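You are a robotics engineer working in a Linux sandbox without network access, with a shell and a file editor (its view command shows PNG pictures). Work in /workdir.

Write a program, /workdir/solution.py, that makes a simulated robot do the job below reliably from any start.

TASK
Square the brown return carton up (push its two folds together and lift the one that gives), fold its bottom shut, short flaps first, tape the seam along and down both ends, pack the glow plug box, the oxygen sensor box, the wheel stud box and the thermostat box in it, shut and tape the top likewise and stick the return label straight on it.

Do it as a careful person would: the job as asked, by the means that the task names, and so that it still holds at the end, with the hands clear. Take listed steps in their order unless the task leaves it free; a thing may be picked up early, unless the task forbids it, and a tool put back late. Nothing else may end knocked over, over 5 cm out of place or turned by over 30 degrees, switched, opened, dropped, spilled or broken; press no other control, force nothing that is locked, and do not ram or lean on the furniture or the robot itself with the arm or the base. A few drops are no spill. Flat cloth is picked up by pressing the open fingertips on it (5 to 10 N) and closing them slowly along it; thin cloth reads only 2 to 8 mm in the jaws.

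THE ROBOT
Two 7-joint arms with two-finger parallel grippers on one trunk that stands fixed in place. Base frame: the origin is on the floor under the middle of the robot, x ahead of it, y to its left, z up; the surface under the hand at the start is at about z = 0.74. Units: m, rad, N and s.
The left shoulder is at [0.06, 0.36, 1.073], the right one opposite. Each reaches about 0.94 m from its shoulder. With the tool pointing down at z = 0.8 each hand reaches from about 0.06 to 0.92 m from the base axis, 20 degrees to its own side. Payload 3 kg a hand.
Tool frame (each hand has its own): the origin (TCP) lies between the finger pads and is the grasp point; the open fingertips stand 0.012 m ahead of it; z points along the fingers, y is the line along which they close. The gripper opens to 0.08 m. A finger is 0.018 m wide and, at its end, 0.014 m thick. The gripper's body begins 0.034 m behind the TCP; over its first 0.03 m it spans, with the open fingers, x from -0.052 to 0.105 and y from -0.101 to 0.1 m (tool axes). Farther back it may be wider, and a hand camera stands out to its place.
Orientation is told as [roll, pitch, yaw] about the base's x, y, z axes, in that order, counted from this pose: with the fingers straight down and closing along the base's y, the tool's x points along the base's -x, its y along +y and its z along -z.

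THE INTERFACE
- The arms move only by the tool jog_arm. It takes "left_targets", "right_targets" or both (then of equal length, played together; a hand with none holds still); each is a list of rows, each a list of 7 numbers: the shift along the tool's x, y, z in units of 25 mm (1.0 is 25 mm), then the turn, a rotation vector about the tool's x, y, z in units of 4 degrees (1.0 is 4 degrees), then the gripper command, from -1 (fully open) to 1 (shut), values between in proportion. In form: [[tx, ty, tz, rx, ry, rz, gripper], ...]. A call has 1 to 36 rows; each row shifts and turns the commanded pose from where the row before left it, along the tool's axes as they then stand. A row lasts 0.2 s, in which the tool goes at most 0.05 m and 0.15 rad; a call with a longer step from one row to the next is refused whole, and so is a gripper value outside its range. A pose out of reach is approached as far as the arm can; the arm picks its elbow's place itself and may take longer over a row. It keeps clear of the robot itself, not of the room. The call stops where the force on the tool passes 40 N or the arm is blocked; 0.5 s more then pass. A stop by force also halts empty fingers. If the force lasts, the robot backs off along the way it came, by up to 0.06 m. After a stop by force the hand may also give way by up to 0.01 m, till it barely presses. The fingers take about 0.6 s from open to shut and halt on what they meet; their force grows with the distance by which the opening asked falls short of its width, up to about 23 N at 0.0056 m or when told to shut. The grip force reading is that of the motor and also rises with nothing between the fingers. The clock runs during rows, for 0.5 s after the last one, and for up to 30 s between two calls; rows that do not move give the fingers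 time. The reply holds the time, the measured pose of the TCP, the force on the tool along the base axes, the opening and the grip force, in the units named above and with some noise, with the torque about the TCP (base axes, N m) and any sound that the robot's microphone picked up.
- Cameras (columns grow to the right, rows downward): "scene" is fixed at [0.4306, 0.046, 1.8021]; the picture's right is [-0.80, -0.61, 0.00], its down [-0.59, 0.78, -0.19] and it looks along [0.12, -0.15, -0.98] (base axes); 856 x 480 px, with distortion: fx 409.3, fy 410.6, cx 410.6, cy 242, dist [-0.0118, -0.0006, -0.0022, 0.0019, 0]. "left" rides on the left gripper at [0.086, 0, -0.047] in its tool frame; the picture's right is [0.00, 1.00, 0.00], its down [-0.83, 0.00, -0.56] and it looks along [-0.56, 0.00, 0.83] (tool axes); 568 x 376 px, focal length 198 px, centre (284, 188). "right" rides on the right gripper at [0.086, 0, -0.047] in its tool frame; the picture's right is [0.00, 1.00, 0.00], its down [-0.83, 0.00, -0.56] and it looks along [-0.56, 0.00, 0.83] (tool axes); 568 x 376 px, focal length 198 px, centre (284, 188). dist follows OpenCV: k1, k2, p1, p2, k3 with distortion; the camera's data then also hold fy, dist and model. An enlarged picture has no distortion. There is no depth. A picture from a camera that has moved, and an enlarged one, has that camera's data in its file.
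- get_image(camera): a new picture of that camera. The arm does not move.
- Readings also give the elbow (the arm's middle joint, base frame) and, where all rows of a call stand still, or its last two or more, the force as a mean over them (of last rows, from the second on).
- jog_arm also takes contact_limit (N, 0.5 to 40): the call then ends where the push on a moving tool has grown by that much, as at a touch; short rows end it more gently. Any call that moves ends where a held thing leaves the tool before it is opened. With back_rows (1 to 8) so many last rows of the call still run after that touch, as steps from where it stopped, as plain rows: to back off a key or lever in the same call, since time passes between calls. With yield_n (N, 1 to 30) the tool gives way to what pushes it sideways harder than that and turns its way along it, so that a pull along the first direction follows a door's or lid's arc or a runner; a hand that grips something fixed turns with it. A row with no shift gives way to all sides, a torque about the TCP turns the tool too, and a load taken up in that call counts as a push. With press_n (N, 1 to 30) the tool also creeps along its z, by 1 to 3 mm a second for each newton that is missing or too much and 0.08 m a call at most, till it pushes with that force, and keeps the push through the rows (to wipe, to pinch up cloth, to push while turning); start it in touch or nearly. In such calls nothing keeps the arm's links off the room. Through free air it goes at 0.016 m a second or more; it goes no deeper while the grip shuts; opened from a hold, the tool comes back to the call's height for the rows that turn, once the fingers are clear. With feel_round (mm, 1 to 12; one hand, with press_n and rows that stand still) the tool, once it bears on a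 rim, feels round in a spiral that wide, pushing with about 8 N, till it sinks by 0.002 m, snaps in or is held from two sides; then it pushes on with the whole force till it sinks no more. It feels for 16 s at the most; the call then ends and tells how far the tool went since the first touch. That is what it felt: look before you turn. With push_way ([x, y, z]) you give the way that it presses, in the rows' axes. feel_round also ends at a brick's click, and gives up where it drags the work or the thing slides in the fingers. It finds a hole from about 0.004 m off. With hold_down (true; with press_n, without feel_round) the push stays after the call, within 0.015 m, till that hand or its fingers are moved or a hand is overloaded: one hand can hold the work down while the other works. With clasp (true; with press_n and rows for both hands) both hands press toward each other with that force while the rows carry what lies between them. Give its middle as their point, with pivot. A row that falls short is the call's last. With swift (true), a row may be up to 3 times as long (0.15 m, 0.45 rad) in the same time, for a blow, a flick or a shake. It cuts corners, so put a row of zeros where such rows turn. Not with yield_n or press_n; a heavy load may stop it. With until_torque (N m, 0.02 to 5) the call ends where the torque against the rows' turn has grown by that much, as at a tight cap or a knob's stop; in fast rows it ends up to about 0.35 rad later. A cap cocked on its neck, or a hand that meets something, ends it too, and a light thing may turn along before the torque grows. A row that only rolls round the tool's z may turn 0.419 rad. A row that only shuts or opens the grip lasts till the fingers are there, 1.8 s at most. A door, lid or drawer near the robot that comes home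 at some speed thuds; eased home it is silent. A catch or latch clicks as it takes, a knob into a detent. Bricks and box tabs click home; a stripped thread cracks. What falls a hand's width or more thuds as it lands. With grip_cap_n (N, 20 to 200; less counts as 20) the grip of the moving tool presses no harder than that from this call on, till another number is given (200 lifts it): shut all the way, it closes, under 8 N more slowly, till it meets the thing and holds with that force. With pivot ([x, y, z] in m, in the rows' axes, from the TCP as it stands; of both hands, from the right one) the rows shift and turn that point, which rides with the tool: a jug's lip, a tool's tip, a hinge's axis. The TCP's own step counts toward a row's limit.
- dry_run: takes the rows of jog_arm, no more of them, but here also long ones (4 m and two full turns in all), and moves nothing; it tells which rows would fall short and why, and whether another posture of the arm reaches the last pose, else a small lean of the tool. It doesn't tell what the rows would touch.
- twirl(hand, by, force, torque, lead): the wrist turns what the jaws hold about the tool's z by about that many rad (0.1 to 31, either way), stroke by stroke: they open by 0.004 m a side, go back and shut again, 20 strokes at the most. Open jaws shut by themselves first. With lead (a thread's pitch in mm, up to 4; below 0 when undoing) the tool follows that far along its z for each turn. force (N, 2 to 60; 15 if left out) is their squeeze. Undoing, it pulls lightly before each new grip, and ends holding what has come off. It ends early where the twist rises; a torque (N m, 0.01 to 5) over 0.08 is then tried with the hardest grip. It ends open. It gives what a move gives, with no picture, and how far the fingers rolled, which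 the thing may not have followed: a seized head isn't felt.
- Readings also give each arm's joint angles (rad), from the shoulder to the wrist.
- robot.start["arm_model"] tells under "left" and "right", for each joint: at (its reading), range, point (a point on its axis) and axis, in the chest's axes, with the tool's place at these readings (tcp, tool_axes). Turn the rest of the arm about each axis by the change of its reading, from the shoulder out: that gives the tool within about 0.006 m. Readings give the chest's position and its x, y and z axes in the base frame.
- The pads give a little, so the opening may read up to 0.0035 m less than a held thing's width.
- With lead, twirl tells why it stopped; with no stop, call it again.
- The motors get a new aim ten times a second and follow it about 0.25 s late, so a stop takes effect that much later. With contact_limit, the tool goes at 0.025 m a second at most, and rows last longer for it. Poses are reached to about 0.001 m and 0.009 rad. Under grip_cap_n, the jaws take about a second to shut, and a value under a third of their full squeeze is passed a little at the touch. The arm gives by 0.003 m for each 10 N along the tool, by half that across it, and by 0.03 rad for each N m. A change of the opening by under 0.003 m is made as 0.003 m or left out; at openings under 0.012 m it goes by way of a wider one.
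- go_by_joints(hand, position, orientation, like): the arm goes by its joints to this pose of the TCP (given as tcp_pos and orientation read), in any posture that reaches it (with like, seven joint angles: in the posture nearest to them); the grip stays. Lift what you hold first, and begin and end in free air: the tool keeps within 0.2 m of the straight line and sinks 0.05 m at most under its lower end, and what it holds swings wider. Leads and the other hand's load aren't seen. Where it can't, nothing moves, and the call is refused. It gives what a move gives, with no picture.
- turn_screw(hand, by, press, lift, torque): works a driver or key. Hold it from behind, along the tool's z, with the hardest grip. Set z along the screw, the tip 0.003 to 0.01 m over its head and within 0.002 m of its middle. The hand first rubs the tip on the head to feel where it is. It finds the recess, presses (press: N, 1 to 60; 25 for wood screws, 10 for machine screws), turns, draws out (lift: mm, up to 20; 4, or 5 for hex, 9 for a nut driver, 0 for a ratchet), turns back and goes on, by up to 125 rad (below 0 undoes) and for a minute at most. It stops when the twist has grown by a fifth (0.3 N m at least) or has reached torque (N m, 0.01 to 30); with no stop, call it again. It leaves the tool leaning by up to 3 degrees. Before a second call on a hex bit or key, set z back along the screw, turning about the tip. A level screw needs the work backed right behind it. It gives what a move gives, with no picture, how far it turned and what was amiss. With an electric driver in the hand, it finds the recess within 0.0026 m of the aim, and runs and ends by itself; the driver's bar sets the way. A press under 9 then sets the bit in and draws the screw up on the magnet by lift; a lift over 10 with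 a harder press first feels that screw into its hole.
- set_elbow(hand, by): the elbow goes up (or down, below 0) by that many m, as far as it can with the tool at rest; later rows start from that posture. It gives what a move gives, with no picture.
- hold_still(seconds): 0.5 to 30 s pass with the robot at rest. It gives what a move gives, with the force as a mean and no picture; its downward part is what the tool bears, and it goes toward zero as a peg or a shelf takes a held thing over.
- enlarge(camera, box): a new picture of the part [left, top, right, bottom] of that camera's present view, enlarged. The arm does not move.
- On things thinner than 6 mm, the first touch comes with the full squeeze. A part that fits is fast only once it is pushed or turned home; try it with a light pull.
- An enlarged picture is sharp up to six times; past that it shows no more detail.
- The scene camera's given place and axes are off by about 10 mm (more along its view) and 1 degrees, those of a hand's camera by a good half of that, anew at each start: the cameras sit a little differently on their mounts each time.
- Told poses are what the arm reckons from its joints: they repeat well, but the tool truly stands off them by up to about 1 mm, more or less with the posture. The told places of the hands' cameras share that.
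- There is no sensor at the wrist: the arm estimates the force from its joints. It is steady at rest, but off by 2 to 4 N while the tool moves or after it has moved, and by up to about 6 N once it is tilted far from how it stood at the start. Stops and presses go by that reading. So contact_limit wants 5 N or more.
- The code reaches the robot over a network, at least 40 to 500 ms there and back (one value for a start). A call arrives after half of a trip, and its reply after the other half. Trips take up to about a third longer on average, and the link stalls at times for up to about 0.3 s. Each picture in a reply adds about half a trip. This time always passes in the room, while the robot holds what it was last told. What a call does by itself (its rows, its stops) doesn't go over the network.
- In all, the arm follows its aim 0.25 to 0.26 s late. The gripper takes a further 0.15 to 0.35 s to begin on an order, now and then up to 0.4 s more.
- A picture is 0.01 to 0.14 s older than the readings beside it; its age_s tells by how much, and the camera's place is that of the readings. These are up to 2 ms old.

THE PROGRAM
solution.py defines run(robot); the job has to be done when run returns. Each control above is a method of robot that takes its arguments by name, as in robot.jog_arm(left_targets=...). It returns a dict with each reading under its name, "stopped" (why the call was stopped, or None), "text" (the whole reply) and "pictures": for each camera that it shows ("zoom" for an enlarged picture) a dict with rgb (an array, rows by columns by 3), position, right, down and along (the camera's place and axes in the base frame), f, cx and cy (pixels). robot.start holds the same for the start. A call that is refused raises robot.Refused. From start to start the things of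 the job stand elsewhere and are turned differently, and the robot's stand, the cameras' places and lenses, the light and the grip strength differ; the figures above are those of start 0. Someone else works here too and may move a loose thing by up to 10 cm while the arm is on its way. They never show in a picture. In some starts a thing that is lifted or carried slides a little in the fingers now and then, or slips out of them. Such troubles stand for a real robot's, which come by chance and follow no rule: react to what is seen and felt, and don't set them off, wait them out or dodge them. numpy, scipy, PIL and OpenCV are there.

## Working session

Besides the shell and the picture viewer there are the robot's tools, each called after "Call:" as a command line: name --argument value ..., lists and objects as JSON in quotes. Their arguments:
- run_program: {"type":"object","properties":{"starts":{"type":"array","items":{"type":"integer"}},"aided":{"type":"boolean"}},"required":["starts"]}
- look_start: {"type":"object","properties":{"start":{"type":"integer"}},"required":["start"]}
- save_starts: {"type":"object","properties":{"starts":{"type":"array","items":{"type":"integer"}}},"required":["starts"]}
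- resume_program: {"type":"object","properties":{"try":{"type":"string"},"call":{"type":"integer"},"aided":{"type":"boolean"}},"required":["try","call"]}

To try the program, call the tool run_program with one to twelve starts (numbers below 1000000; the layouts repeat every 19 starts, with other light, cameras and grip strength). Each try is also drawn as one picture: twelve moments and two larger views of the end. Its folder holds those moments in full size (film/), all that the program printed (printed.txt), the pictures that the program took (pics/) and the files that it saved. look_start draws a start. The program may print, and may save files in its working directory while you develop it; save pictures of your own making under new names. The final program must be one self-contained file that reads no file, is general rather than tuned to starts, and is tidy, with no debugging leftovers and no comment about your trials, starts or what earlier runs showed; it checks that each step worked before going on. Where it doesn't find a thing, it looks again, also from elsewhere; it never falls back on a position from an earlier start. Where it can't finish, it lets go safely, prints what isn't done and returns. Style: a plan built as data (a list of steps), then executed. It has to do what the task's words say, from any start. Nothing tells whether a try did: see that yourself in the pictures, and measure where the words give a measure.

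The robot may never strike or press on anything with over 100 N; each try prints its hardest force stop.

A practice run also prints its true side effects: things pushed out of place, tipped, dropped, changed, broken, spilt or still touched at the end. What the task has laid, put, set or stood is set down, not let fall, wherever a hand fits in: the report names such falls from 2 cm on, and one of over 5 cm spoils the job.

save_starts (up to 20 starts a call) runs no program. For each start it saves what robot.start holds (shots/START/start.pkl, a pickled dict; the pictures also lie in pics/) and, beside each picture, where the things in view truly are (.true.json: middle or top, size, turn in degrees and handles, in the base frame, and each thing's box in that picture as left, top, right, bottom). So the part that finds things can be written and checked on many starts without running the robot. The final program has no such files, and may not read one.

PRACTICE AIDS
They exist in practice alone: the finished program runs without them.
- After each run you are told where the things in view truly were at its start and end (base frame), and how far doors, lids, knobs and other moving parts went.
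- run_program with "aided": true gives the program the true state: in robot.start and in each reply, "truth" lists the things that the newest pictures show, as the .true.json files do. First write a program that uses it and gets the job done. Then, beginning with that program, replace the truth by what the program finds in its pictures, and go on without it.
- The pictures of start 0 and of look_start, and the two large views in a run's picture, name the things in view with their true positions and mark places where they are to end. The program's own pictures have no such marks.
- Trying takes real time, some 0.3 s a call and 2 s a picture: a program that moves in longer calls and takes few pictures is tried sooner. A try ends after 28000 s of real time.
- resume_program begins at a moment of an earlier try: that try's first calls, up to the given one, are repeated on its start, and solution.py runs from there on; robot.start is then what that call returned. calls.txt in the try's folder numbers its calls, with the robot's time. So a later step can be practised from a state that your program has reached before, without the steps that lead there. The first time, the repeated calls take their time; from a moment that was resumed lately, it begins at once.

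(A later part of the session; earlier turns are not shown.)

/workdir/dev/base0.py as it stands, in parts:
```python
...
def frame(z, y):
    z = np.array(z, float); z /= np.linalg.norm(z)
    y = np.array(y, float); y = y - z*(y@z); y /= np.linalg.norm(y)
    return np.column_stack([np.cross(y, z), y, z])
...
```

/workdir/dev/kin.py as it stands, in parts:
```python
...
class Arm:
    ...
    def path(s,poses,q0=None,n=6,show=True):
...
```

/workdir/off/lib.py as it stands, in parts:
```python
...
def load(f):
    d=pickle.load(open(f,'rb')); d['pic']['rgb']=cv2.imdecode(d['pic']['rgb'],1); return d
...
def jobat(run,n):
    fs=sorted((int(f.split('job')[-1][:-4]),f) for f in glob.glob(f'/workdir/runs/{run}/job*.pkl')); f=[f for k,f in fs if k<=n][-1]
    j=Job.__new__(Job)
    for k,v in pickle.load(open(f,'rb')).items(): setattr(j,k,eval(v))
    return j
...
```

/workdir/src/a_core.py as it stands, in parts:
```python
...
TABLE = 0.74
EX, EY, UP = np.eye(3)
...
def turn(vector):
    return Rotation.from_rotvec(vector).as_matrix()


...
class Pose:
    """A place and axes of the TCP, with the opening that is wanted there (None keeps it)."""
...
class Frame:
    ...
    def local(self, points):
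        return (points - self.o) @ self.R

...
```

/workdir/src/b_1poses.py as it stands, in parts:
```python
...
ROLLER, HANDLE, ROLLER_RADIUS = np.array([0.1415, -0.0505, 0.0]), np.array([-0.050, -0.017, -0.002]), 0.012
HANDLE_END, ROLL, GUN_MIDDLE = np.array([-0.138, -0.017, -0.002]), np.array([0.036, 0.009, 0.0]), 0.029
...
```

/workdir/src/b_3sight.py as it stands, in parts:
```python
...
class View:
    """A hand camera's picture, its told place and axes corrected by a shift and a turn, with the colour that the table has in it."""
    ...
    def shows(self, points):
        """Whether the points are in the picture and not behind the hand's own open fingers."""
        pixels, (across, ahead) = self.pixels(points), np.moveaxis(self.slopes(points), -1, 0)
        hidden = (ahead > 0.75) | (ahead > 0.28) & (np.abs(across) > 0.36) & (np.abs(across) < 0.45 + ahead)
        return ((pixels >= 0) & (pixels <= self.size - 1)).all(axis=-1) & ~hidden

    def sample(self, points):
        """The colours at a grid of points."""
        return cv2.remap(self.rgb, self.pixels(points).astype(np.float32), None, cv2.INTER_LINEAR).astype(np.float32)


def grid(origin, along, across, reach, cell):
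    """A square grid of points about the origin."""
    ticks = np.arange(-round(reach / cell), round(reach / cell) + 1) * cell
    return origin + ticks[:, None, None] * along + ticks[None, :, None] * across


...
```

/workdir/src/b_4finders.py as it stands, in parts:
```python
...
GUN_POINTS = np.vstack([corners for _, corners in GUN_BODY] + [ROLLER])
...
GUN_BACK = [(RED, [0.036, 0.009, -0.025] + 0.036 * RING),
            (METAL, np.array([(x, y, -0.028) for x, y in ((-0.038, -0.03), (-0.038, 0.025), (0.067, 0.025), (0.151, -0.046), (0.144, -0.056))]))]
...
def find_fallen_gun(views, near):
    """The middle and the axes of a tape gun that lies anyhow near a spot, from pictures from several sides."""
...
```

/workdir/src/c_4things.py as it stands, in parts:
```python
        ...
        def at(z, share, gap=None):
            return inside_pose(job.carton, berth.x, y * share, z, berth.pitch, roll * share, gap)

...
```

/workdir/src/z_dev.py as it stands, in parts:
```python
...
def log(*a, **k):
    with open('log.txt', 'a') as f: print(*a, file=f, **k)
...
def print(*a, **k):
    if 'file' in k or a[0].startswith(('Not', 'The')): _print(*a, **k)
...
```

```bash
cd /workdir && cat off/lib.py; cat src/b_4finders.py
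```

```text
import sys, glob, numpy as np
src=''.join(open(f).read()+'\n' for f in ['/workdir/src/a_core.py']+sorted(glob.glob('/workdir/src/b_*.py'))+sorted(glob.glob('/workdir/src/c_*.py')))
keep=log=say=check=check_carton=mark=snap=lambda *a,**k: None
exec(compile(src,'src','exec'))
sys.path.insert(0,'/workdir/dev')
import aik
np.set_printoptions(precision=2,suppress=True,linewidth=200)
def options(hand,pose,n=36):
    Q,m=aik.solve(hand,pose.p,pose.R,n); k=(Q[:,1]>=0)&(Q[:,9]>0.95); return np.c_[Q[k][:,:10],m[k]]
def best(hand,poses):
    return aik.best_path(hand,[(p.p,p.R) for p in poses])
MIR=np.diag([1.,-1,1])
def asright(hand,pose): return (pose.p,pose.R) if hand=='right' else (MIR@pose.p,MIR@pose.R@MIR)
def options(hand,pose,n=36):
    Q,m=aik.solve('right',*asright(hand,pose),n); k=(Q[:,1]>=0)&(Q[:,9]>0.95); return np.c_[Q[k][:,:10],m[k]]
def best(hand,poses): return aik.best_path('right',[asright(hand,p) for p in poses])
def top(hand,pose):
    o=options(hand,pose,120)
    if not len(o): return None
    return o[np.argmax(np.minimum(o[:,-1],0.5)*0.3+o[:,9])]
import pickle
_M=pickle.load(open('/workdir/shots/0/start.pkl','rb'))['arm_model']
def fk(hand,q,pts=False):
    m=_M[hand]; R=np.eye(3); t=np.zeros(3); P=[]
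    for a,p,at,qq in zip(m['axis'],m['point'],m['at'],q):
        a=R@a; p=R@p+t; P.append(p+[0,0,1.073]); Q=turn(a/np.linalg.norm(a)*(qq-at)); R=Q@R; t=Q@(t-p)+p
    po=Pose(R@m['tcp']+t+[0,0,1.073],R@Rotation.from_matrix(np.array(m['tool_axes']).T).as_matrix())
    return (po,np.array(P)) if pts else po
def load(f):
    d=pickle.load(open(f,'rb')); d['pic']['rgb']=cv2.imdecode(d['pic']['rgb'],1); return d
def pics(run): return [load(f) for f in sorted(glob.glob(f'/workdir/runs/{run}*/p0*.pkl'))]
def mont(ims,cols,w,h=None,name='a'):
    h=h or w; out=[]
    for im in ims:
        if im.ndim==2: im=np.dstack([im]*3)
        s=min(w/im.shape[1],h/im.shape[0]); r=cv2.resize(im,(int(im.shape[1]*s),int(im.shape[0]*s)),interpolation=cv2.INTER_AREA); t=np.zeros((h,w,3),'u1'); t[:r.shape[0],:r.shape[1]]=r; out.append(t)
    while len(out)%cols: out.append(out[0]*0)
    cv2.imwrite(f'/workdir/view/{name}.png',np.vstack([np.hstack(out[i:i+cols]) for i in range(0,len(out),cols)])[:,:,::-1])
def tcp(d,hand): return Pose(d[hand+'_tcp_pos'],Rotation.from_euler('xyz',d[hand+'_orientation']).as_matrix()@DOWN)
def views(run):
    C=pickle.load(open(glob.glob(f'/workdir/runs/{run}*/cal.pkl')[0],'rb')); P=pics(run)
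    for d in P: d['view']=View(d['pic'],C[d['kw']['camera']])
    return P
class J: pass
def jobat(run,n):
    fs=sorted((int(f.split('job')[-1][:-4]),f) for f in glob.glob(f'/workdir/runs/{run}/job*.pkl')); f=[f for k,f in fs if k<=n][-1]
    j=Job.__new__(Job)
    for k,v in pickle.load(open(f,'rb')).items(): setattr(j,k,eval(v))
    return j
def viewat(run,n):
    d=load(f'/workdir/runs/{run}/p{n:04d}.pkl'); j=jobat(run,n); return View(d['pic'],*j.cameras[d['kw']['camera']]),j,d
def outline(view,parts,col=(0,255,0),im=None):
    im=view.rgb.copy() if im is None else im
    for p in parts: cv2.polylines(im,[cv2.convexHull(np.int32(view.pixels(p)*16))],True,col,1,cv2.LINE_AA,4)
    return im
def segs(hand,q):
    po,P=fk(hand,q,True); z=po.R[:,2]
    return {'upper':(P[0],P[2]),'elbow':(P[2],P[3]),'fore':(P[3],P[4]),'wrist':(P[4],po.p-z*0.207),'j7':(po.p-z*0.25,po.p-z*0.1),'palm':(po.p-z*0.06+po.R[:,1]*0.08,po.p-z*0.06-po.R[:,1]*0.08),'cam':(po.p-z*0.065,po.p-z*0.065+po.R[:,0]*0.09)}
def segd(a,b):
    t=np.linspace(0,1,25)[:,None]; A=a[0]+(a[1]-a[0])*t; B=b[0]+(b[1]-b[0])*t
    return np.linalg.norm(A[:,None]-B[None],axis=2).min()
def nearest(ql,qr,n=4):
    L,R=segs('left',ql),segs('right',qr)
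    return sorted((round(segd(a,b),3),i,j) for i,a in L.items() for j,b in R.items())[:n]
import json
def truth(s):
    T={}
    for f in glob.glob(f'/workdir/shots/{s}/pics/*.true.json'):
        j=json.load(open(f)); j=j if isinstance(j,list) else j.get('things') or j.get('truth')
        for t in j: T[t['name']]=t
    return T
# ---------------------------------------------------------------- finding the things

BLANK = np.array([(x, y, z) for x in (-0.135, 0.135) for y, z in ((-0.2865, 0.011), (0.118, 0.003))])
LABEL = lattice([-0.057, 0.057], [-0.038, 0.038], [0])
FEEDER_HEIGHT = 0.075
HUB = np.array([0.0375, 0.0095, 0.054])
GUN_RED = [HUB + 0.037 * np.column_stack([cos(np.arange(0, 360, 15)), sin(np.arange(0, 360, 15)), np.zeros(24)]),
           lattice([-0.151, -0.025], [-0.028, -0.006], [0.016, 0.039])]
WHOLE_TABLE = (0.65, -0.15), 0.75
METAL, TAPE, RED = range(3)
RING = np.column_stack([cos(np.arange(0, 360, 20)), sin(np.arange(0, 360, 20)), np.zeros(18)])
GUN_BODY = [(RED, lattice([-0.152, -0.02], [-0.0275, -0.0065], [-0.019, 0.015])),
            (TAPE, np.vstack([[0.036, 0.009, -0.025] + 0.053 * RING, [0.036, 0.009, 0.023] - 0.053 * RING])),
            (TAPE, np.array([(x, y, z) for x, y in ((0.083, 0.035), (0.133, -0.058)) for z in (-0.025, 0.023)]))]
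GUN_POINTS = np.vstack([corners for _, corners in GUN_BODY] + [ROLLER])
GUN_FACE = [(RED, [0.036, 0.009, 0.025] + 0.036 * RING)]
GUN_BACK = [(RED, [0.036, 0.009, -0.025] + 0.036 * RING),
            (METAL, np.array([(x, y, -0.028) for x, y in ((-0.038, -0.03), (-0.038, 0.025), (0.067, 0.025), (0.151, -0.046), (0.144, -0.056))]))]


def rigid(*parts):
    """The shape of parts that lie at some place and heading."""
    return lambda x, y, yaw: [Frame((x, y), yaw).place(part) for part in parts]


def best_of(findings, least):
    share, found = max(findings, key=lambda finding: finding[0], default=(0, None))
    return found if share > least else None


def spots_of(view, height, least, most, pick):
    """The middles of the patches of about the right area that pick marks anywhere on the table."""
    chart = Map(view, WHOLE_TABLE[0], height, WHOLE_TABLE[1], 0.0025)
    return [chart.points[patch].mean(axis=0) for patch in chart.patches(pick(chart), least) if patch.sum() * chart.cell ** 2 < most]


def paper(chart):
    return chart.smoothed((chart.light > 1.45) & (chart.strength < 0.3), cv2.MORPH_CLOSE, 0.005)


def box_colour(name, strictness=1.0, stripe=0.0):
    """Marks a box's colour, with the white within a stripe's width of it."""
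    def pick(chart):
        mask = chart.smoothed(chart.coloured(name, strictness), cv2.MORPH_OPEN, 0.002)
        mask |= chart.smoothed(mask, cv2.MORPH_DILATE, 2 * stripe) & (chart.light > 1.25) & (chart.strength < 0.33)
        return chart.smoothed(mask, cv2.MORPH_CLOSE, 0.016)
    return pick


def find_box(view, name, near, least=0.87):
    """The box near a spot, on whichever face it lies; if it does not stand out, its colour is taken more strictly."""
    chart, findings = Map(view, near, 0.04, 0.11, 0.0006), []
    length, width, height = BOXES[name]
    shown, counted = chart.shown, (chart.strength < 0.2) & (chart.light > 0.3) & (chart.light < 1.45)
    counted[::2, ::2] = True  # What may be print or a dim side counts only a quarter as much as bare table.
    for strictness in (1.0, 1.2, 1.4, 1.6):
        chart.shown = shown
        for patch in [patch for stripe in (0, 0.016) for patch in chart.patches(box_colour(name, strictness, stripe)(chart), 0.0009, convex=True)]:
            x, y, yaw = chart.rectangle(patch)
            chart.shown = shown & (patch | counted)
            for favour, size in ((0.04, (length, width, height)), (0, (length, height, width)), (0, (width, height, length))):
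                shape = rigid(lattice([-0.5, 0.5], [-0.5, 0.5], [0, 1]) * size)
                for quarter in (0, 90) if size[0] < 0.07 else (0,):
                    values, share = chart.fit(patch, shape, (x, y, yaw + quarter), (0.004, 0.004, 6))
                    if view.shows(shape(*values)[0]).all():
                        findings.append((share + favour, Block(Frame(values, values[2]), size)))
        if best_of(findings, least):
            break
    return best_of(findings, least)


def shows_inside(view, carton, name):
    chart = Map(view, carton.o, 0.045, 0.16, 0.001)
    inside = (np.abs(carton.local(chart.points)[..., :2]) < [WIDTH, LENGTH]).all(axis=2)
    return (chart.smoothed(chart.coloured(name, 1.3), cv2.MORPH_OPEN, 0.002) & inside).sum() * chart.cell ** 2 > 0.0008


def bare_board(chart):
    return chart.smoothed(chart.smoothed(chart.coloured('board') & (chart.strength < 0.7), cv2.MORPH_CLOSE, 0.012), cv2.MORPH_OPEN, 0.012)


def find_blank(view, near):
    """The flat carton near a spot, its origin in the middle of its left long wall."""
    chart, findings = Map(view, near, 0.01, 0.33, 0.001), []
    for patch in chart.patches(bare_board(chart), 0.05):
        x, y, yaw = chart.rectangle(patch)
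        guess = Frame((x, y), wrap(yaw - 90, 180)).shifted(0, -BLANK[:, 1].mean())
        values, share = chart.fit(patch, rigid(BLANK), (*guess.o[:2], guess.yaw), (0.008, 0.008, 3))
        findings.append((share, Frame(values, values[2])))
    return best_of(findings, 0.85)


def find_label(view, near, height=FEEDER_HEIGHT):
    """The label near a spot, its x along its length."""
    chart, findings = Map(view, near, height, 0.12, 0.0006), []
    for patch in chart.patches(paper(chart), 0.005):
        patch = chart.smoothed(patch, cv2.MORPH_OPEN, 0.012)
        if patch.any():
            values, share = chart.fit(patch, rigid(LABEL + UP * height), chart.rectangle(patch), (0.003, 0.003, 3))
            findings.append((share, Frame(values, wrap(values[2], 180))))
    return best_of(findings, 0.88)


def find_label_on_feeder(view, near):
    label = find_label(view, near)
    if label is None:
        return None
    chart = Map(view, label.at(0.072, 0), FEEDER_HEIGHT, 0.006, 0.002)
    return label if np.median(chart.light) < 0.8 and np.median(chart.strength) < 0.3 else None


def hub_spots(view):
    def hub(chart):
        return chart.smoothed(chart.smoothed(chart.coloured('red'), cv2.MORPH_CLOSE, 0.008), cv2.MORPH_OPEN, 0.056)
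    return spots_of(view, HUB[2], 0.002, 0.007, hub)


def find_gun(view, near):
    """The tape gun whose red hub is near a spot."""
    chart = Map(view, near, HUB[2], 0.22, 0.001)
    red, shape = chart.smoothed(chart.coloured('red'), cv2.MORPH_CLOSE, 0.004), rigid(*GUN_RED)
    guesses = [(*Frame(near, yaw).at(*-HUB)[:2], yaw) for yaw in range(-180, 180, 5)]
    guess = max(guesses, key=lambda values: (chart.draw(shape(*values)) & red).sum())
    red &= chart.smoothed(chart.draw(shape(*guess)), cv2.MORPH_DILATE, 0.03)
    values, share = chart.fit(red, shape, guess, (0.004, 0.004, 3))
    gun = Frame(values, values[2])
    return gun if share > 0.75 and view.shows(np.array([gun.at(*HUB), gun.at(-0.09, -0.017, 0.04)])).all() else None


def red_spots(view):
    """The red patches that have tape beside them."""
    def beside_tape(chart):
        tape = chart.smoothed(chart.smoothed(chart.coloured('tape'), cv2.MORPH_OPEN, 0.008), cv2.MORPH_DILATE, 0.14)
        return chart.smoothed(chart.smoothed(chart.coloured('red'), cv2.MORPH_OPEN, 0.008) & tape, cv2.MORPH_DILATE, 0.05)
    return spots_of(view, 0.04, 0.003, 0.06, beside_tape)


def paint_gun(chart, gun):
    """The cells where a gun at this pose would show red, and those where it would show tape."""
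    eye = (chart.eye - gun.p) @ gun.R
    parts = sorted(GUN_BODY, key=lambda part: -np.linalg.norm(part[1][0] + part[1][-1] - 2 * eye))
    cells = np.zeros(chart.shown.shape, np.uint8)
    for paint, corners in parts + GUN_FACE * int(eye[2] > 0.026) + GUN_BACK * int(eye[2] < -0.029):
        chart.draw([corners @ gun.R.T + gun.p], cells, paint)
    return cells


def middle_of_red(charts, paintings):
    """The point nearest to the rays through the middle of the red in each picture."""
    rays = [chart.points[cells == RED].sum(axis=0) - chart.eye * (cells == RED).sum() - UP * 1e-9 for chart, cells in zip(charts, paintings)]
    across = [np.eye(3) - np.outer(ray, ray) / (ray @ ray) for ray in rays]
    return np.linalg.lstsq(sum(across), sum(A @ chart.eye for A, chart in zip(across, charts)), rcond=None)[0]


def find_fallen_gun(views, near):
    """The middle and the axes of a tape gun that lies anyhow near a spot, from pictures from several sides."""
    def fitter(cell):
        charts = [Map(view, near, 0.04, 0.24, cell) for view in views]
        seen = [np.uint8(RED * chart.coloured('red') + TAPE * chart.coloured('tape')) for chart in charts]

        def counts(gun):
            painted = [paint_gun(chart, gun) * chart.shown for chart in charts]
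            return sum(int(drawn[drawn == cells].sum()) for drawn, cells in zip(painted, seen)), sum(int(drawn.sum()) for drawn in painted)

        def misfit(gun):
            right, drawn = counts(gun)
            return (drawn - 2 * right) * cell ** 2

        def refine(gun):
            def moved(by):
                return Pose(gun.p + by[:3], gun.R @ turn(by[3:]))
            return moved(descend(lambda by: misfit(moved(by)), np.zeros(6), np.array([3, 3, 3, 80, 50, 50]) * cell))
        return charts, seen, counts, misfit, refine

    charts, seen, _, misfit, refine = fitter(0.004)
    middle = middle_of_red(charts, seen)
    turns = Rotation.from_euler('xyz', lattice(np.arange(0, 360, 45), [-50, -25, 0, 25, 50], np.arange(0, 360, 20)) * D).as_matrix()
    guesses = [Pose(2 * middle - middle_of_red(charts, [paint_gun(chart, Pose(middle, R)) for chart in charts]), R) for R in turns]
    gun = min(map(refine, sorted(guesses, key=misfit)[:6]), key=misfit)
    _, _, counts, _, refine = fitter(0.0015)
    gun = refine(gun)
    right, drawn = counts(gun)
    log('   gun fit %.2f %.4f' % (right / max(drawn, 1), drawn * 0.0015 ** 2 / len(views)))
    return gun if right > 0.72 * drawn else None


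def find_poster(view, front):
    """The large sheet that leans back at the far side of the table."""
    chart = Map(view, WHOLE_TABLE[0], 0, WHOLE_TABLE[1], 0.0025)
    ahead = (np.abs(chart.points[..., 0] - front - 0.45) < 0.2) & (np.abs(chart.points[..., 1] + 0.25) < 0.5)
    for patch in chart.patches(chart.smoothed(paper(chart), cv2.MORPH_OPEN, 0.005) & ahead, 0.012)[:1]:
        points = chart.points[patch]
        left, right = (points[np.argmin(points @ [1, -0.6 * side, 0])] for side in SIDE.values())
        foot = Frame((left + right) / 2, np.arctan2(right[0] - left[0], left[1] - right[1]) / D)
        return Block(foot.shifted(0.1, 0), (0.2, np.linalg.norm(left - right), 0.28), lean=0.38)


def find_table(view, side):
    """How near the table's top comes and how far to that side it goes; the floor is browner than it."""
    chart = Map(view, view.eye, 0, 0.6, 0.005)
    x, y = chart.points[:, 0, 0], chart.points[0, :, 1]
    brown = np.clip(chart.tint @ [1, -1] - 0.09, -0.09, 0.09) * (chart.shown & (chart.strength < 0.33) & (chart.light < 1.5))
    front = x[np.argmax(np.cumsum(brown[:, np.abs(y + 0.2) < 0.45].sum(axis=1) + 0.01)[x < 0.7])]
    return front, y[::side][np.argmin(np.cumsum(brown[(x > front) & (x < front + 0.25)].sum(axis=0)[::side]))]


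def lying_shape(ahead):
    """The carton on its side, open toward the robot, its top face shifted to the left by skew."""
    def shape(x, y, yaw, skew):
        corners = lattice([-MIDDLE_TO_FLAP_END, ahead], [-LENGTH, LENGTH], [0, 2 * WIDTH])
        return [Frame((x, y), yaw).place(corners + (corners[:, 2:] / WIDTH - 1) * skew * EY)]
    return shape, ()


def standing_shape(end, *flaps):
    """The standing carton with its left, right, near and far flap at about these angles, its far wall shifted to the left by skew."""
    rim, play = RIM[end], np.where(np.array(flaps) < 0, 40, 12)

    def shape(x, y, yaw, skew, *angles):
        parts = [lattice([-WIDTH, WIDTH], [-LENGTH, LENGTH], [0, rim])]
        for out, angle in zip((EY, -EY, -EX, EX), np.clip(angles, flaps - play, flaps + play)):
            hinge = (out + np.outer([-1, 1], np.cross(UP, out))) * [WIDTH - 0.006, LENGTH - 0.006, 0] + out * 0.005 + UP * (rim - 0.002)
            parts.append(np.vstack([hinge, hinge + FLAP * (UP * cos(angle) - out * sin(angle))]))
        return [Frame((x, y), yaw).place(part + part[:, :1] / WIDTH * skew * EY) for part in parts]
    return shape, flaps


STATES = {'tube': lying_shape(MIDDLE_TO_FLAP_END), 'bottom open': standing_shape('bottom', 0, 0, 0, 0),
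          'bottom half shut': standing_shape('bottom', 90, 90, 0, 0), 'bottom folded': standing_shape('bottom', 90, 90, 50, 50),
          'bottom taped': standing_shape('bottom', 90, 90, 90, 90), 'on its side': lying_shape(MIDDLE_TO_SHUT),
          'top open': standing_shape('top', 0, 0, 0, 0), 'top wide open': standing_shape('top', -45, -45, -53, -41),
          'top half shut': standing_shape('top', 60, 60, -53, -41), 'one flap left': standing_shape('top', 90, 90, -53, 45),
          'top folded': standing_shape('top', 90, 90, 50, 50), 'top taped': standing_shape('top', 90, 90, 90, 90)}


def find_carton(view, near, shape, flaps, others):
    """The carton in some shape near a frame: its frame, how well the shape fits, its skew and the angles of its flaps."""
    chart = Map(view, near.o, 0.15, 0.36, 0.0015)
    board = chart.smoothed(chart.smoothed(chart.coloured('board'), cv2.MORPH_CLOSE, 0.006), cv2.MORPH_OPEN, 0.003)
    chart.shown &= ~chart.smoothed(chart.draw([block.corners() for block in others]), cv2.MORPH_DILATE, 0.008)
    for hull in chart.patches(board & chart.shown, 0.015, convex=True)[:1]:
        board |= chart.smoothed(hull, cv2.MORPH_DILATE, 0.004) & chart.smoothed(board | (chart.light < 0.5), cv2.MORPH_CLOSE, 0.006) & (chart.light < 0.6)
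        chart.shown &= ~(hull & chart.smoothed(chart.smoothed(paper(chart), cv2.MORPH_CLOSE, 0.02), cv2.MORPH_DILATE, 0.004))
    for patch in chart.patches(chart.smoothed(board & chart.shown, cv2.MORPH_DILATE, 0.009), 0.025)[:1]:
        drawn = chart.draw(shape(*near.o[:2], near.yaw, 0, *flaps)) > 0
        x, y, _ = near.o + chart.points[patch].mean(axis=0) - chart.points[drawn].mean(axis=0)
        values, share = chart.fit(patch, shape, (x, y, near.yaw, 0, *flaps), (0.006, 0.006, 4, 0.004) + (8,) * len(flaps))
        return Frame(values, values[2]), share, values[3], values[4:]
    return near, 0.0, 0.0, flaps
```

```bash
cd /workdir && python3 -c "
import cv2,numpy as np
fs=['runs/101_start164/trouble272.png','runs/101_start166/trouble246.png','runs/101_start196/trouble738.png','runs/101_start170/fail.png']
ims=[cv2.resize(cv2.imread(f),(800,450)) for f in fs]
cv2.imwrite('view/a.png',np.vstack([np.hstack(ims[:2]),np.hstack(ims[2:])]))"; grep -n "== 18" -A32 runs/101_start196/log.txt | cut -c1-170 | head -36
```

```text
88:== 18 tape the top RESUME 560 t=1087.7
89-#581 t=1132 grip | r e=[0,-1,0] F=[-4,1,6] g=22.1/36 @@ [-1.6, 0.7, 0.6, 2.5, -1.6, 0.1, 0.4]
90-#592 t=1150 hold | l e=[1,0,8] F=[-3,1,14] g=79.2 @@ [0.6, 0.6, 0.3, 2.0, 1.0, 0.3, -1.7]
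91-TROUBLE INJECTED top 1: the held thing left the tool
92-#599   S trouble597 bbf=90 btf=90 carton=[84,3,52]/-88/90 fbf=90 ftf=90 glow=[2,75,21]/6/0 lbf=90 ltf=90 lw=89 oxygen=[-9,-80,30]/179/0 red=[-1,-308,87]/90/90 thermost
93-#606   !dry_run right hand would fall short: row 3, 4, 5, 6 (row 3: joint 5, 6 at its end (1 is at the shoulder); short by 0.004 m and 0.07 rad; another posture of the
94-   by joints right
95-   gun fit 0.86 0.0296
96-#627   see tape gun  from home [37 28 87] yaw 89 tilt 91 ('err', [1, 0, 0], 90)
97-   tip_gun
98-#632 t=1218 grip | r e=[1,0,1] F=[-1,-1,1] g=54.3/17 @@ [-0.4, 0.2, 0.1, 2.5, -0.9, 0.4, 2.1]
99-#637 t=1232 tipped | r e=[1,0,-1] F=[-1,-1,-4] g=54.0/17 @@ [-1.4, 0.6, 0.7, 2.2, 0.6, 0.8, -3.6]
100-#639   MOVED red tape gun [ -7 -15 -28] -23
101-   gun fit 0.88 0.0258
102-#659   see tape gun  from home [ 3 17 29] yaw -18 tilt 1 ('err', [1, 0, 0], 0)
103-   carry_gun_home
104-#664 t=1277 grip | r e=[-1,0,0] F=[-4,1,5] g=22.1/36 @@ [0.1, 0.5, -0.5, 2.5, 2.1, 0.2, -2.1]
105-#668   !jog_arm stopped in row 6 (right hand): F changed by as much as was asked
106-#668 t=1284 set down | r e=[0,0,0] F=[-1,0,-3] g=22.1/36 @@ [-0.0, 0.5, -0.5, 2.5, 1.8, 0.4, -2.2]
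107-   gun fit 0.86 0.0258
108-#690   see tape gun  from home [ 1  0 28] yaw 6 tilt 1 ('err', [1, 0, 0], 0)
109-#693   top folded: [  4. -10.] 0 skew 3 err [ 3. -2.] -0.5 | btf=51 ftf=53 ltf=88 lw=89 rtf=88 fits ['*0.973', '0.958']
110-#714 t=1356 grip | r e=[0,0,-1] F=[-2,2,1] g=22.1/36 @@ [-1.7, 0.7, 0.7, 2.5, -1.7, 0.1, 0.4]
111-#726 t=1374 hold | l e=[2,0,8] F=[-4,3,16] g=79.2 @@ [0.9, 0.6, 0.0, 2.0, 1.2, 0.4, -1.8]
112-#729 t=1383 beside | r e=[0,-2,0] F=[-4,-2,-3] g=22.1/36 @@ [-2.1, 1.5, 1.1, 2.2, -2.4, -0.3, -1.7]
113-  wall d=5.0 F=6.7 False
114-TROUBLE the roller does not meet the carton where it should
115-#740   S trouble738 bbf=90 btf=90 carton=[84,7,52]/-88/90 fbf=90 ftf=90 glow=[2,79,21]/6/0 lbf=90 ltf=90 lw=89 oxygen=[-7,-76,30]/179/0 red=[1,-317,127]/98/87 thermos
116-#742   !jog_arm heard: snap
117-   astray {'left': array([-4., -3., -7.])}
118-#750   !dry_run right hand would fall short: row 3, 4, 5, 6 (row 3: joint 5, 6 at its end (1 is at the shoulder); short by 0.01 m and 0.593 rad; another posture of th
119-   by joints right
120-   REFUSED go_by_joints it found no way there; nothing moved
```

View /workdir/view/a.png

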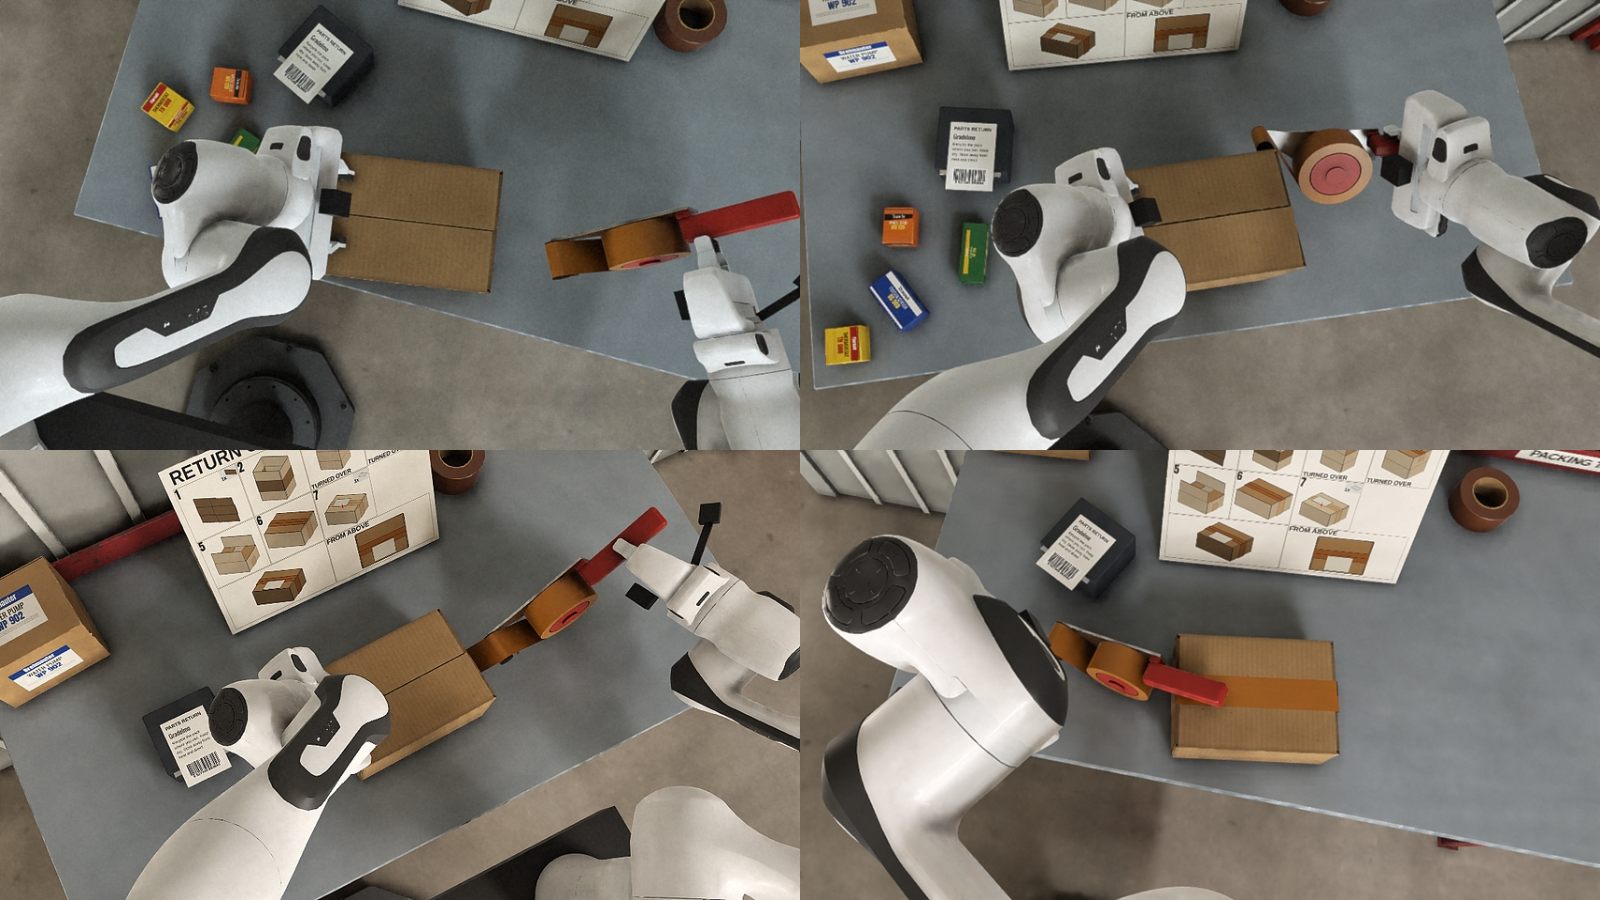

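```bash
cd /workdir && for d in runs/09[5-9]_* runs/101_* runs/088_* runs/089* runs/09[0-3]_*; do [ -f $d/log.txt ] && awk -v d=$(basename $d) '/^==/{step=$2} /grip \| r/{n++} /left the tool/ && /right hand/ && !/TROUBLE/{print d, "step", step, $1, $(NF-9), $(NF-8), "| prev:", substr(prev,1,45)} !/TROUBLE|MOVED| S /{prev=$0}' $d/log.txt; done; echo; grep -c "grip | r" runs/09[5-9]_*/log.txt runs/101_*/log.txt runs/088_*/log.txt runs/089*/log.txt runs/09[0-3]_*/log.txt | awk -F: '{s+=$2} END{print s, "right grips"}'; cat src/t5.py src/t7.py src/tid.py
```

```text
095_start142 step 7 #180 row 7 | prev: #178 t=293 hold | l e=[2,1,11] F=[-3,0,21] g=
095_start142 step 7 #250 | stopped | prev: #244 t=385 hold | l e=[2,0,10] F=[-2,1,19] g=
095_start142 step 7 #315 | stopped | prev: #309 t=492 hold | l e=[2,5,5] F=[-3,0,20] g=7
095_start151 step 7 #213 row 4 | prev: #205 t=313 hold | l e=[2,1,12] F=[-1,2,24] g=
098_start145 step round #64 row 6 | prev: #61 t=69 grip | r e=[1,0,1] F=[1,-1,3] g=22.0
098_start145 step round <run_path>.Trouble: the tool; | prev:     raise Trouble('a move was cut short: ' + 
099_start160 step 7 #224 row 6 | prev:    posture
099_start173 step 18 #561 row 5 | prev:   wall d=17.5 F=0.3 False
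099_start176 step 18 #546 row 12 | prev: #544 t=968 hold | l e=[2,0,9] F=[-4,0,20] g=7
099_start177 step 7 #195 !go_by_joints stopped | prev:    posture
101_start164 step 7 #276 row 4 | prev:   wall d=17.5 F=1.8 False
101_start169 step 7 #246 row 4 | prev: #245 t=408 grip | r e=[1,1,0] F=[0,2,0] g=54.
101_start169 step 7 #282 row 10 | prev: #279 t=454 grip | r e=[0,1,0] F=[2,3,0] g=54.
101_start170 step 18 #724 row 5 | prev: #722 t=1206 hold | l e=[2,0,10] F=[-5,3,19] g
101_start170 step 18 #876 row 22 | prev:   heard  snap [1 1 1 1 1 1 1 1 1 1]
101_start182 step 7 #289 row 13 | prev: #286 t=430 grip | r e=[1,0,1] F=[-1,1,-1] g=5
088_start61 step 17 #621 row 4 | prev: #618 t=1144 grip | r e=[0,0,1] F=[0,3,3] g=22
088_start68 step 7 #167 row 6 | prev: #165 t=255 hold | l e=[2,1,12] F=[-2,1,20] g=
088_start68 step 7 #170 row 1 | prev: #167   !jog_arm heard: thud | stopped in row 
092_start75 step 7 #320 row 27 | prev:    REFUSED go_by_joints it found no way there

162 right grips
def script(job):
    steps(job, 0, 3)
    arms = job.arms; rng = np.random.default_rng(int(abs(job.robot.start['pictures']['scene']['position'][0])*1e6))
    carton = job.carton = job.station; wall = LENGTH + ROLLER_RADIUS; job.state = 'bottom folded'
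    for k in range(3):
        log('== round', k)
        take_gun(job)
        arms.travel(0.085, right=gun_pose(carton, -wall - 0.08, 0.06, -15), step=0.03)
        spot = [(-0.216, 0.06, -15), (-0.176, 0.156, -50), (-0.176, 0.07, -50), (-0.2, 0.1, -35)][rng.integers(4)]
        arms.move(right=gun_pose(carton, *spot), must=False); log('drop', spot)
        arms.move(right=arms.aim['right'].opened(0.05)); arms.wait(1)
        for n in range(4):
            try: let_go(job); fetch_gun(job); break
            except Trouble as e:
                log('TROUBLE', e); snap(job, show=('gun',))
                if 'nowhere' in str(e) or n == 3: return
def script(job):
    arms = job.arms; wall = LENGTH + ROLLER_RADIUS; v = [1, 8, 10, 13, 5].index(start_id(job)); log('variant', v)
    park(job, 'left')
    for c, g in ((Frame((0.485, -0.238), 1), Frame((0.46, -0.59), 6)), (Frame((0.555, -0.2), 7), Frame((0.68, -0.66), 28)), (Frame((0.575, -0.22), 7), Frame((0.63, -0.54), -17)), (Frame((0.635, -0.16), 7), Frame((0.8, -0.61), 0))):
        turn_elbow_out(job)
        bring(job, right=lookout_pose('right', g.at(-0.02, 0), 0.27, g.yaw, 0))
        arms.move(right=[gun_grasp(g).raised(0.09), gun_grasp(g).raised(0.056)])
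        if v == 3: arms.now = job.robot.set_elbow(hand='right', by=0.08)
        q0 = np.round(arms.joints('right'), 1), round(arms.now['right_elbow'][2], 2)
        via = [(-wall - 0.09, 0.08, -25), (-wall - 0.06, 0.13, -25), (-wall - 0.1, 0.06, -5), (-wall - 0.09, 0.08, -50), (-wall - 0.09, 0.13, -50)][v]
        arms.travel(0.085, right=gun_pose(c, *via), step=0.03)
        q1 = np.round(arms.joints('right'), 1)
        arms.move(right=gun_pose(c, -wall - 0.04, 0.073, -50), step=0.02, swing=0.07, must=False)
        log(*q0, q1, np.round(arms.joints('right'), 1))
        arms.move(right=gun_pose(c, -0.2, 0.2, 0), must=False)
IDS = {0: (0.4306, 0.046), 1: (0.4748, 0.2234), 2: (0.2494, 0.2952), 3: (0.0142, 0.4328), 4: (0.2901, -0.0374), 5: (0.356, -0.0436), 6: (0.2742, 0.1583), 7: (0.139, 0.1573), 8: (0.5834, -0.3735), 9: (0.2205, 0.3118), 10: (0.506, -0.0597), 11: (0.1852, -0.0632), 12: (0.391, 0.097), 13: (0.5066, -0.2815), 14: (0.423, 0.1032), 15: (0.275, 0.0082), 16: (0.5302, 0.1412), 17: (0.2817, 0.143), 18: (0.4383, -0.0606)}
def start_id(job): p = job.robot.start["pictures"]["scene"]["position"][:2]; return min(IDS, key=lambda s: np.abs(np.subtract(IDS[s], p)).sum())
```

```bash
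cd /workdir
cat > off/k1.py <<'E'
exec(open('/workdir/off/lib.py').read())
import re, os, collections
def jobs(step):
    out={}
    for d in sorted(glob.glob('/workdir/runs/09[5-9]_*')+glob.glob('/workdir/runs/1*_*')):
        if not os.path.exists(d+'/log.txt'): continue
        m=re.search(r'== %d .*RESUME (\d+)'%step,open(d+'/log.txt').read())
        if m:
            j=jobat(os.path.basename(d),int(m.group(1))); j.name=os.path.basename(d); j.gun_away=False; j.taped=set()
            out[int(d.split('start')[1])%19]=j
    return out
def stable(kind,xy,yaw):
    R={'up':np.eye(3),'down':turn(EX*np.pi),'A':turn(EY*-22*D)@turn(EX*-np.pi/2),'B':turn(EY*-6.5*D)@turn(EX*np.pi/2),'C':turn(EY*52*D)@turn(EX*-np.pi/2)}[kind]
    R=turn(UP*yaw*D)@R; P=np.vstack([GUN_POINTS,GUN_BACK[1][1]])@R.T
    return Pose([xy[0],xy[1],TABLE-P[:,2].min()],R)
if __name__=='__main__':
    for k in ('up','down','A','B','C'): print(k, stable(k,(0,0),0).p[2]-TABLE)
    for step in (7,18):
        J=jobs(step); print(step,len(J))
    for l,j in sorted(jobs(7).items()): print(l,j.name,'front %.2f end %.2f'%(j.front,j.ends['right']),j.carton.o[:2],round(j.carton.yaw),'gun',j.carton.local(j.gun.o)[:2],round(j.gun.yaw), 'poster', j.poster and j.carton.local(j.poster.frame.at(-0.1,-0.21))[:2])
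E
python3 off/k1.py; grep -h "from home" runs/09[4-9]*/log.txt runs/101*/log.txt | grep -v "tilt [0-5] " | sed 's/.*from home//' | cut -c1-40 | tr '\n' ';'
```

```text
up 0.028000000000000025
down 0.02300000000000002
A 0.050913507144534464
B 0.044530114523827935
C 0.09066919592963474
7 19
18 14
0 099_start171 front 0.40 end -0.89 [ 0.57 -0.22] 10 gun [-0.01 -0.37] 6 poster [ 0.27 -0.29]
1 099_start172 front 0.49 end -0.79 [ 0.63 -0.16] 9 gun [ 0.04 -0.33] 5 poster [ 0.33 -0.25]
2 099_start173 front 0.40 end -0.85 [ 0.57 -0.21] 9 gun [-0.   -0.34] -4 poster [ 0.22 -0.13]
3 099_start174 front 0.40 end -0.94 [ 0.56 -0.2 ] 8 gun [ 0.06 -0.48] 28 poster [ 0.21 -0.32]
4 099_start175 front 0.45 end -0.94 [ 0.59 -0.2 ] 10 gun [ 0.03 -0.44] 7 poster [ 0.31 -0.33]
5 099_start176 front 0.45 end -0.89 [ 0.58 -0.19] 11 gun [ 0.07 -0.4 ] 9 poster [ 0.32 -0.34]
6 101_start196 front 0.25 end -0.89 [ 0.49 -0.24] 4 gun [-0.05 -0.34] 6 poster [ 0.23 -0.23]
7 099_start159 front 0.35 end -0.89 [ 0.56 -0.23] 7 gun [ 0.01 -0.38] 5 poster [ 0.24 -0.18]
8 101_start179 front 0.54 end -0.90 [ 0.65 -0.15] 10 gun [ 0.05 -0.39] 12 poster [ 0.3  -0.36]
9 099_start161 front 0.40 end -0.84 [ 0.56 -0.2 ] 12 gun [-0.02 -0.34] 5 poster [ 0.27 -0.28]
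10 099_start162 front 0.50 end -0.89 [ 0.63 -0.17] 8 gun [ 0.16 -0.46] 0 poster [ 0.3  -0.27]
11 101_start182 front 0.35 end -0.84 [ 0.54 -0.23] 5 gun [ 0.07 -0.29] 33 poster [ 0.3 -0.2]
12 101_start164 front 0.45 end -0.94 [ 0.58 -0.21] 8 gun [ 0.12 -0.41] 29 poster [ 0.34 -0.36]
13 101_start165 front 0.50 end -0.89 [ 0.63 -0.16] 7 gun [ 0.02 -0.41] -17 poster [ 0.29 -0.34]
14 101_start166 front 0.40 end -0.85 [ 0.58 -0.19] 9 gun [ 0.07 -0.29] 25 poster [ 0.29 -0.21]
15 101_start167 front 0.45 end -0.99 [ 0.57 -0.2 ] 10 gun [ 0.08 -0.52] 10 poster [ 0.19 -0.33]
16 101_start168 front 0.45 end -0.89 [ 0.57 -0.21] 8 gun [ 0.07 -0.39] 15 poster [ 0.29 -0.27]
17 101_start169 front 0.45 end -0.95 [ 0.57 -0.2 ] 9 gun [ 0.08 -0.42] 1 poster [ 0.32 -0.39]
18 101_start170 front 0.49 end -0.95 [ 0.63 -0.17] 10 gun [ 0.12 -0.47] 7 poster [ 0.23 -0.34]
 [-38 -51  47] yaw 84 tilt 92 ('err', [1; [-144  163   54] yaw 117 tilt 97 ('err'; [-145  162   55] yaw 116 tilt 95 ('err'; [-145  162   56] yaw 117 tilt 94 ('err'; [-145  162   55] yaw 117 tilt 94 ('err'; [ -4 -43  47] yaw 100 tilt 92 ('err', [; [ 9 32 48] yaw 113 tilt 92 ('err', [0, ; [99 78 47] yaw 117 tilt 91 ('err', [0, ; [170 121  29] yaw 113 tilt 7 ('err', [2; [173 118  28] yaw 114 tilt 6 ('err', [1; [177 114  28] yaw 114 tilt 7 ('err', [2; [179 113  27] yaw 115 tilt 6 ('err', [2; [ 57 -46  49] yaw 109 tilt 92 ('err', [; [22 -2 86] yaw 94 tilt 92 ('err', [0, 2; [ 21 -87  46] yaw 95 tilt 93 ('err', [0; [21 -3 85] yaw 91 tilt 92 ('err', [-1, ; [ 16 -87  46] yaw 92 tilt 93 ('err', [0; [ 92 -93  27] yaw 86 tilt 6 ('err', [1,; [-88 133  84] yaw 92 tilt 93 ('err', [1; [-134  -19   46] yaw 85 tilt 93 ('err',; [-140  -18   46] yaw 88 tilt 93 ('err',; [-143  -16   45] yaw 90 tilt 93 ('err',; [-148  -17   45] yaw 95 tilt 93 ('err',; [-154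  -16   47] yaw 97 tilt 93 ('err',; [-157  -17   46] yaw 99 tilt 94 ('err',; [-163  -16   48] yaw 101 tilt 94 ('err'; [-167  -17   47] yaw 103 tilt 93 ('err'; [-173  -16   47] yaw 105 tilt 94 ('err'; [-178  -17   48] yaw 107 tilt 93 ('err'; [-179  -17   48] yaw 108 tilt 94 ('err'; [-182  -16   48] yaw 109 tilt 94 ('err'; [-183  -16   48] yaw 110 tilt 93 ('err'; [201 164  27] yaw -66 tilt 173 ('err', ; [115 211  28] yaw -66 tilt 167 ('err', ; [121 116  28] yaw -65 tilt 172 ('err', ; [129  23  26] yaw -65 tilt 174 ('err', ; [ 46 -25  29] yaw -65 tilt 170 ('err', ; [-35 -75  27] yaw -65 tilt 173 ('err', ; [188 -16  46] yaw 100 tilt 93 ('err', [; [186 -31  46] yaw 91 tilt 92 ('err', [1; [108 -12  23] yaw 102 tilt 173 ('err', ; [ 4 -9 20] yaw 102 tilt 171 ('err', [5,; [-99  -7  25] yaw 104 tilt 174 ('err', ; [-84 131  44] yaw 95 tilt 93 ('err', [1; [-81  17  47] yaw 103 tilt 93 ('err', [; [-82  17  46] yaw 103 tilt 92 ('err', [; [-131  150   85] yaw 97 tilt 95 ('err',; [-185  580   73] yaw 84 tilt 92 ('err',; [-118  569   75] yaw 77 tilt 92 ('err',; [-115  568   75] yaw 76 tilt 100 ('err'; [-118  569   75] yaw 77 tilt 92 ('err',; [-118  569   75] yaw 77 tilt 92 ('err',; [-29   4  47] yaw 110 tilt 92 ('err', [; [-60  45  86] yaw 90 tilt 93 ('err', [1; [-103  -29   45] yaw 92 tilt 92 ('err',; [37 28 87] yaw 89 tilt 91 ('err', [1, 0;
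```

```bash
cd /workdir && cat > off/k2.py <<'E'
__name__='x'; exec(open('/workdir/off/k1.py').read())
def refit(run,n):
    fs=[f for f in sorted(glob.glob(f'/workdir/runs/{run}/p[0-9]*.pkl')) if int(f[-8:-4])<=n]; j=jobat(run,n); V=[]
    ds=[load(f) for f in fs[-6:]]
    spot=np.array(ds[-1]['all']['red tape gun']['centre']); spot[2]=TABLE+0.04
    for a,b in zip(ds[::2],ds[1::2]):
        view,part=View(a['pic'],*j.cameras['right']),View(b['pic'],*j.cameras['right'])
        points = grid(spot, EX, EY, .22, .011); shared = view.shows(points) & part.shows(points)
        part.table = view.table * (part.sample(points)[shared].sum() + 1) / (view.sample(points)[shared].sum() + 1); V.append(part)
    return find_fallen_gun(V,spot),j
out=[]
for run,n in (('101_start182',236),('101_start179',330),('101_start170',906),('101_start170',993),('101_start169',312),('101_start170',624)):
    g,j=refit(run,n); j.gun_away=True; print(run,j.state,j.carton.local(g.p),Rotation.from_matrix(g.R).as_euler('xyz',degrees=True), 'roller',j.carton.local(g.p+g.R@ROLLER),'end',j.carton.local(g.p+g.R@HANDLE_END)); out.append((run,n,g.p,g.R))
pickle.dump(out,open('/workdir/off/guns.pkl','wb'))
E
python3 off/k2.py; dev/A 182 236 1 30 | cut -c1-150
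```

```text
101_start182 bottom folded [-0.   -0.27  0.09] [-93.86  48.82  90.8 ] roller [ 0.   -0.14  0.01] end [-0.01 -0.35  0.2 ]
101_start179 bottom folded [ 0.02 -0.39  0.05] [-91.84 -21.18 110.24] roller [-0.01 -0.28  0.15] end [ 0.04 -0.52  0.01]
101_start170 top folded [-0.04  0.12  0.07] [-92.14  15.16  84.21] roller [-0.    0.27  0.08] end [-0.07 -0.    0.13]
101_start170 top folded [0.03 0.11 0.08] [-92.42  24.1   76.5 ] roller [0.08 0.25 0.06] end [-0.02  0.    0.15]
101_start169 bottom folded [ 0.16 -0.3   0.03] [ -2.94  -1.55 112.26] roller [ 0.18 -0.15  0.03] end [ 0.21 -0.43  0.02]
101_start170 top folded [-0.   -0.31  0.08] [-94.78  48.51  96.8 ] roller [-0.   -0.18  0.01] end [-0.   -0.39  0.2 ]
--- 182
   gun fit 0.85 0.0306
#236   see tape gun  from home [-60  45  86] yaw 90 tilt 93 ('err',[1,0,0],90)
   nudge_gun
#238   MOVED red tape gun [  1 -30  -8] 0
#239   MOVED red tape gun [  2 -48 -23] 0
TROUBLE there is nothing firm under the fingers
#253   S trouble251 bbf=53 carton=[-125,44,136]/-108/90 fbf=53 rbf=91 red=[-8,-345,59]/92/90
#255   MOVED red tape gun [  0 -16 -10] 0
   gun fit 0.89 0.0223
#281   see tape gun  from home [-103  -29   45] yaw 92 tilt 92 ('err',[2,1,-3],90)
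   tip_gun
#286 t=430 grip | r e=[1,0,1] F=[-1,1,-1] g=54.8/18 @@ [-0.7,0.4,0.2,2.2,0.4,0.7,0.8]
#289   !jog_arm heard: thud,thud,thud | stopped in row 13 (right hand): the held thing left the tool
#291   S trouble289 bbf=53 carton=[-125,44,136]/-108/90 fbf=53 rbf=91
TROUBLE the tape gun is nowhere to be seen
#323   S trouble321 bbf=53 carton=[-125,44,136]/-108/90 fbf=53 lbf=89 lw=92 rbf=91
TROUBLE the tape gun is nowhere to be seen
#353   S trouble351 bbf=53 carton=[-125,44,136]/-108/90 fbf=53 lbf=89 lw=92 rbf=91
TROUBLE the tape gun is nowhere to be seen
#383   S trouble381 bbf=53 carton=[-125,44,136]/-108/90 fbf=53 lbf=89 lw=92 rbf=91
TROUBLE the tape gun is nowhere to be seen
 line 2132,in steps
    if not attempt(job,step): let_go(job); raise Trouble('GAVE UP')
           ~~~~~~~^^^^^^^^^^^
  File "solution.py",line 2005,in attempt
    tired(job,step,trouble)
    ~~~~~^^^^^^^^^^^^^^^^^^^^
  File "solution.py",line 2117,in tired
    if job.robot.seen.count(key) >= 4 and 'left the tool' not in str(trouble): raise RuntimeError('TIRED')
                                                                               ^^^^^^^^^^^^^^^^^^^^^^^^^^^
RuntimeError: TIRED
```

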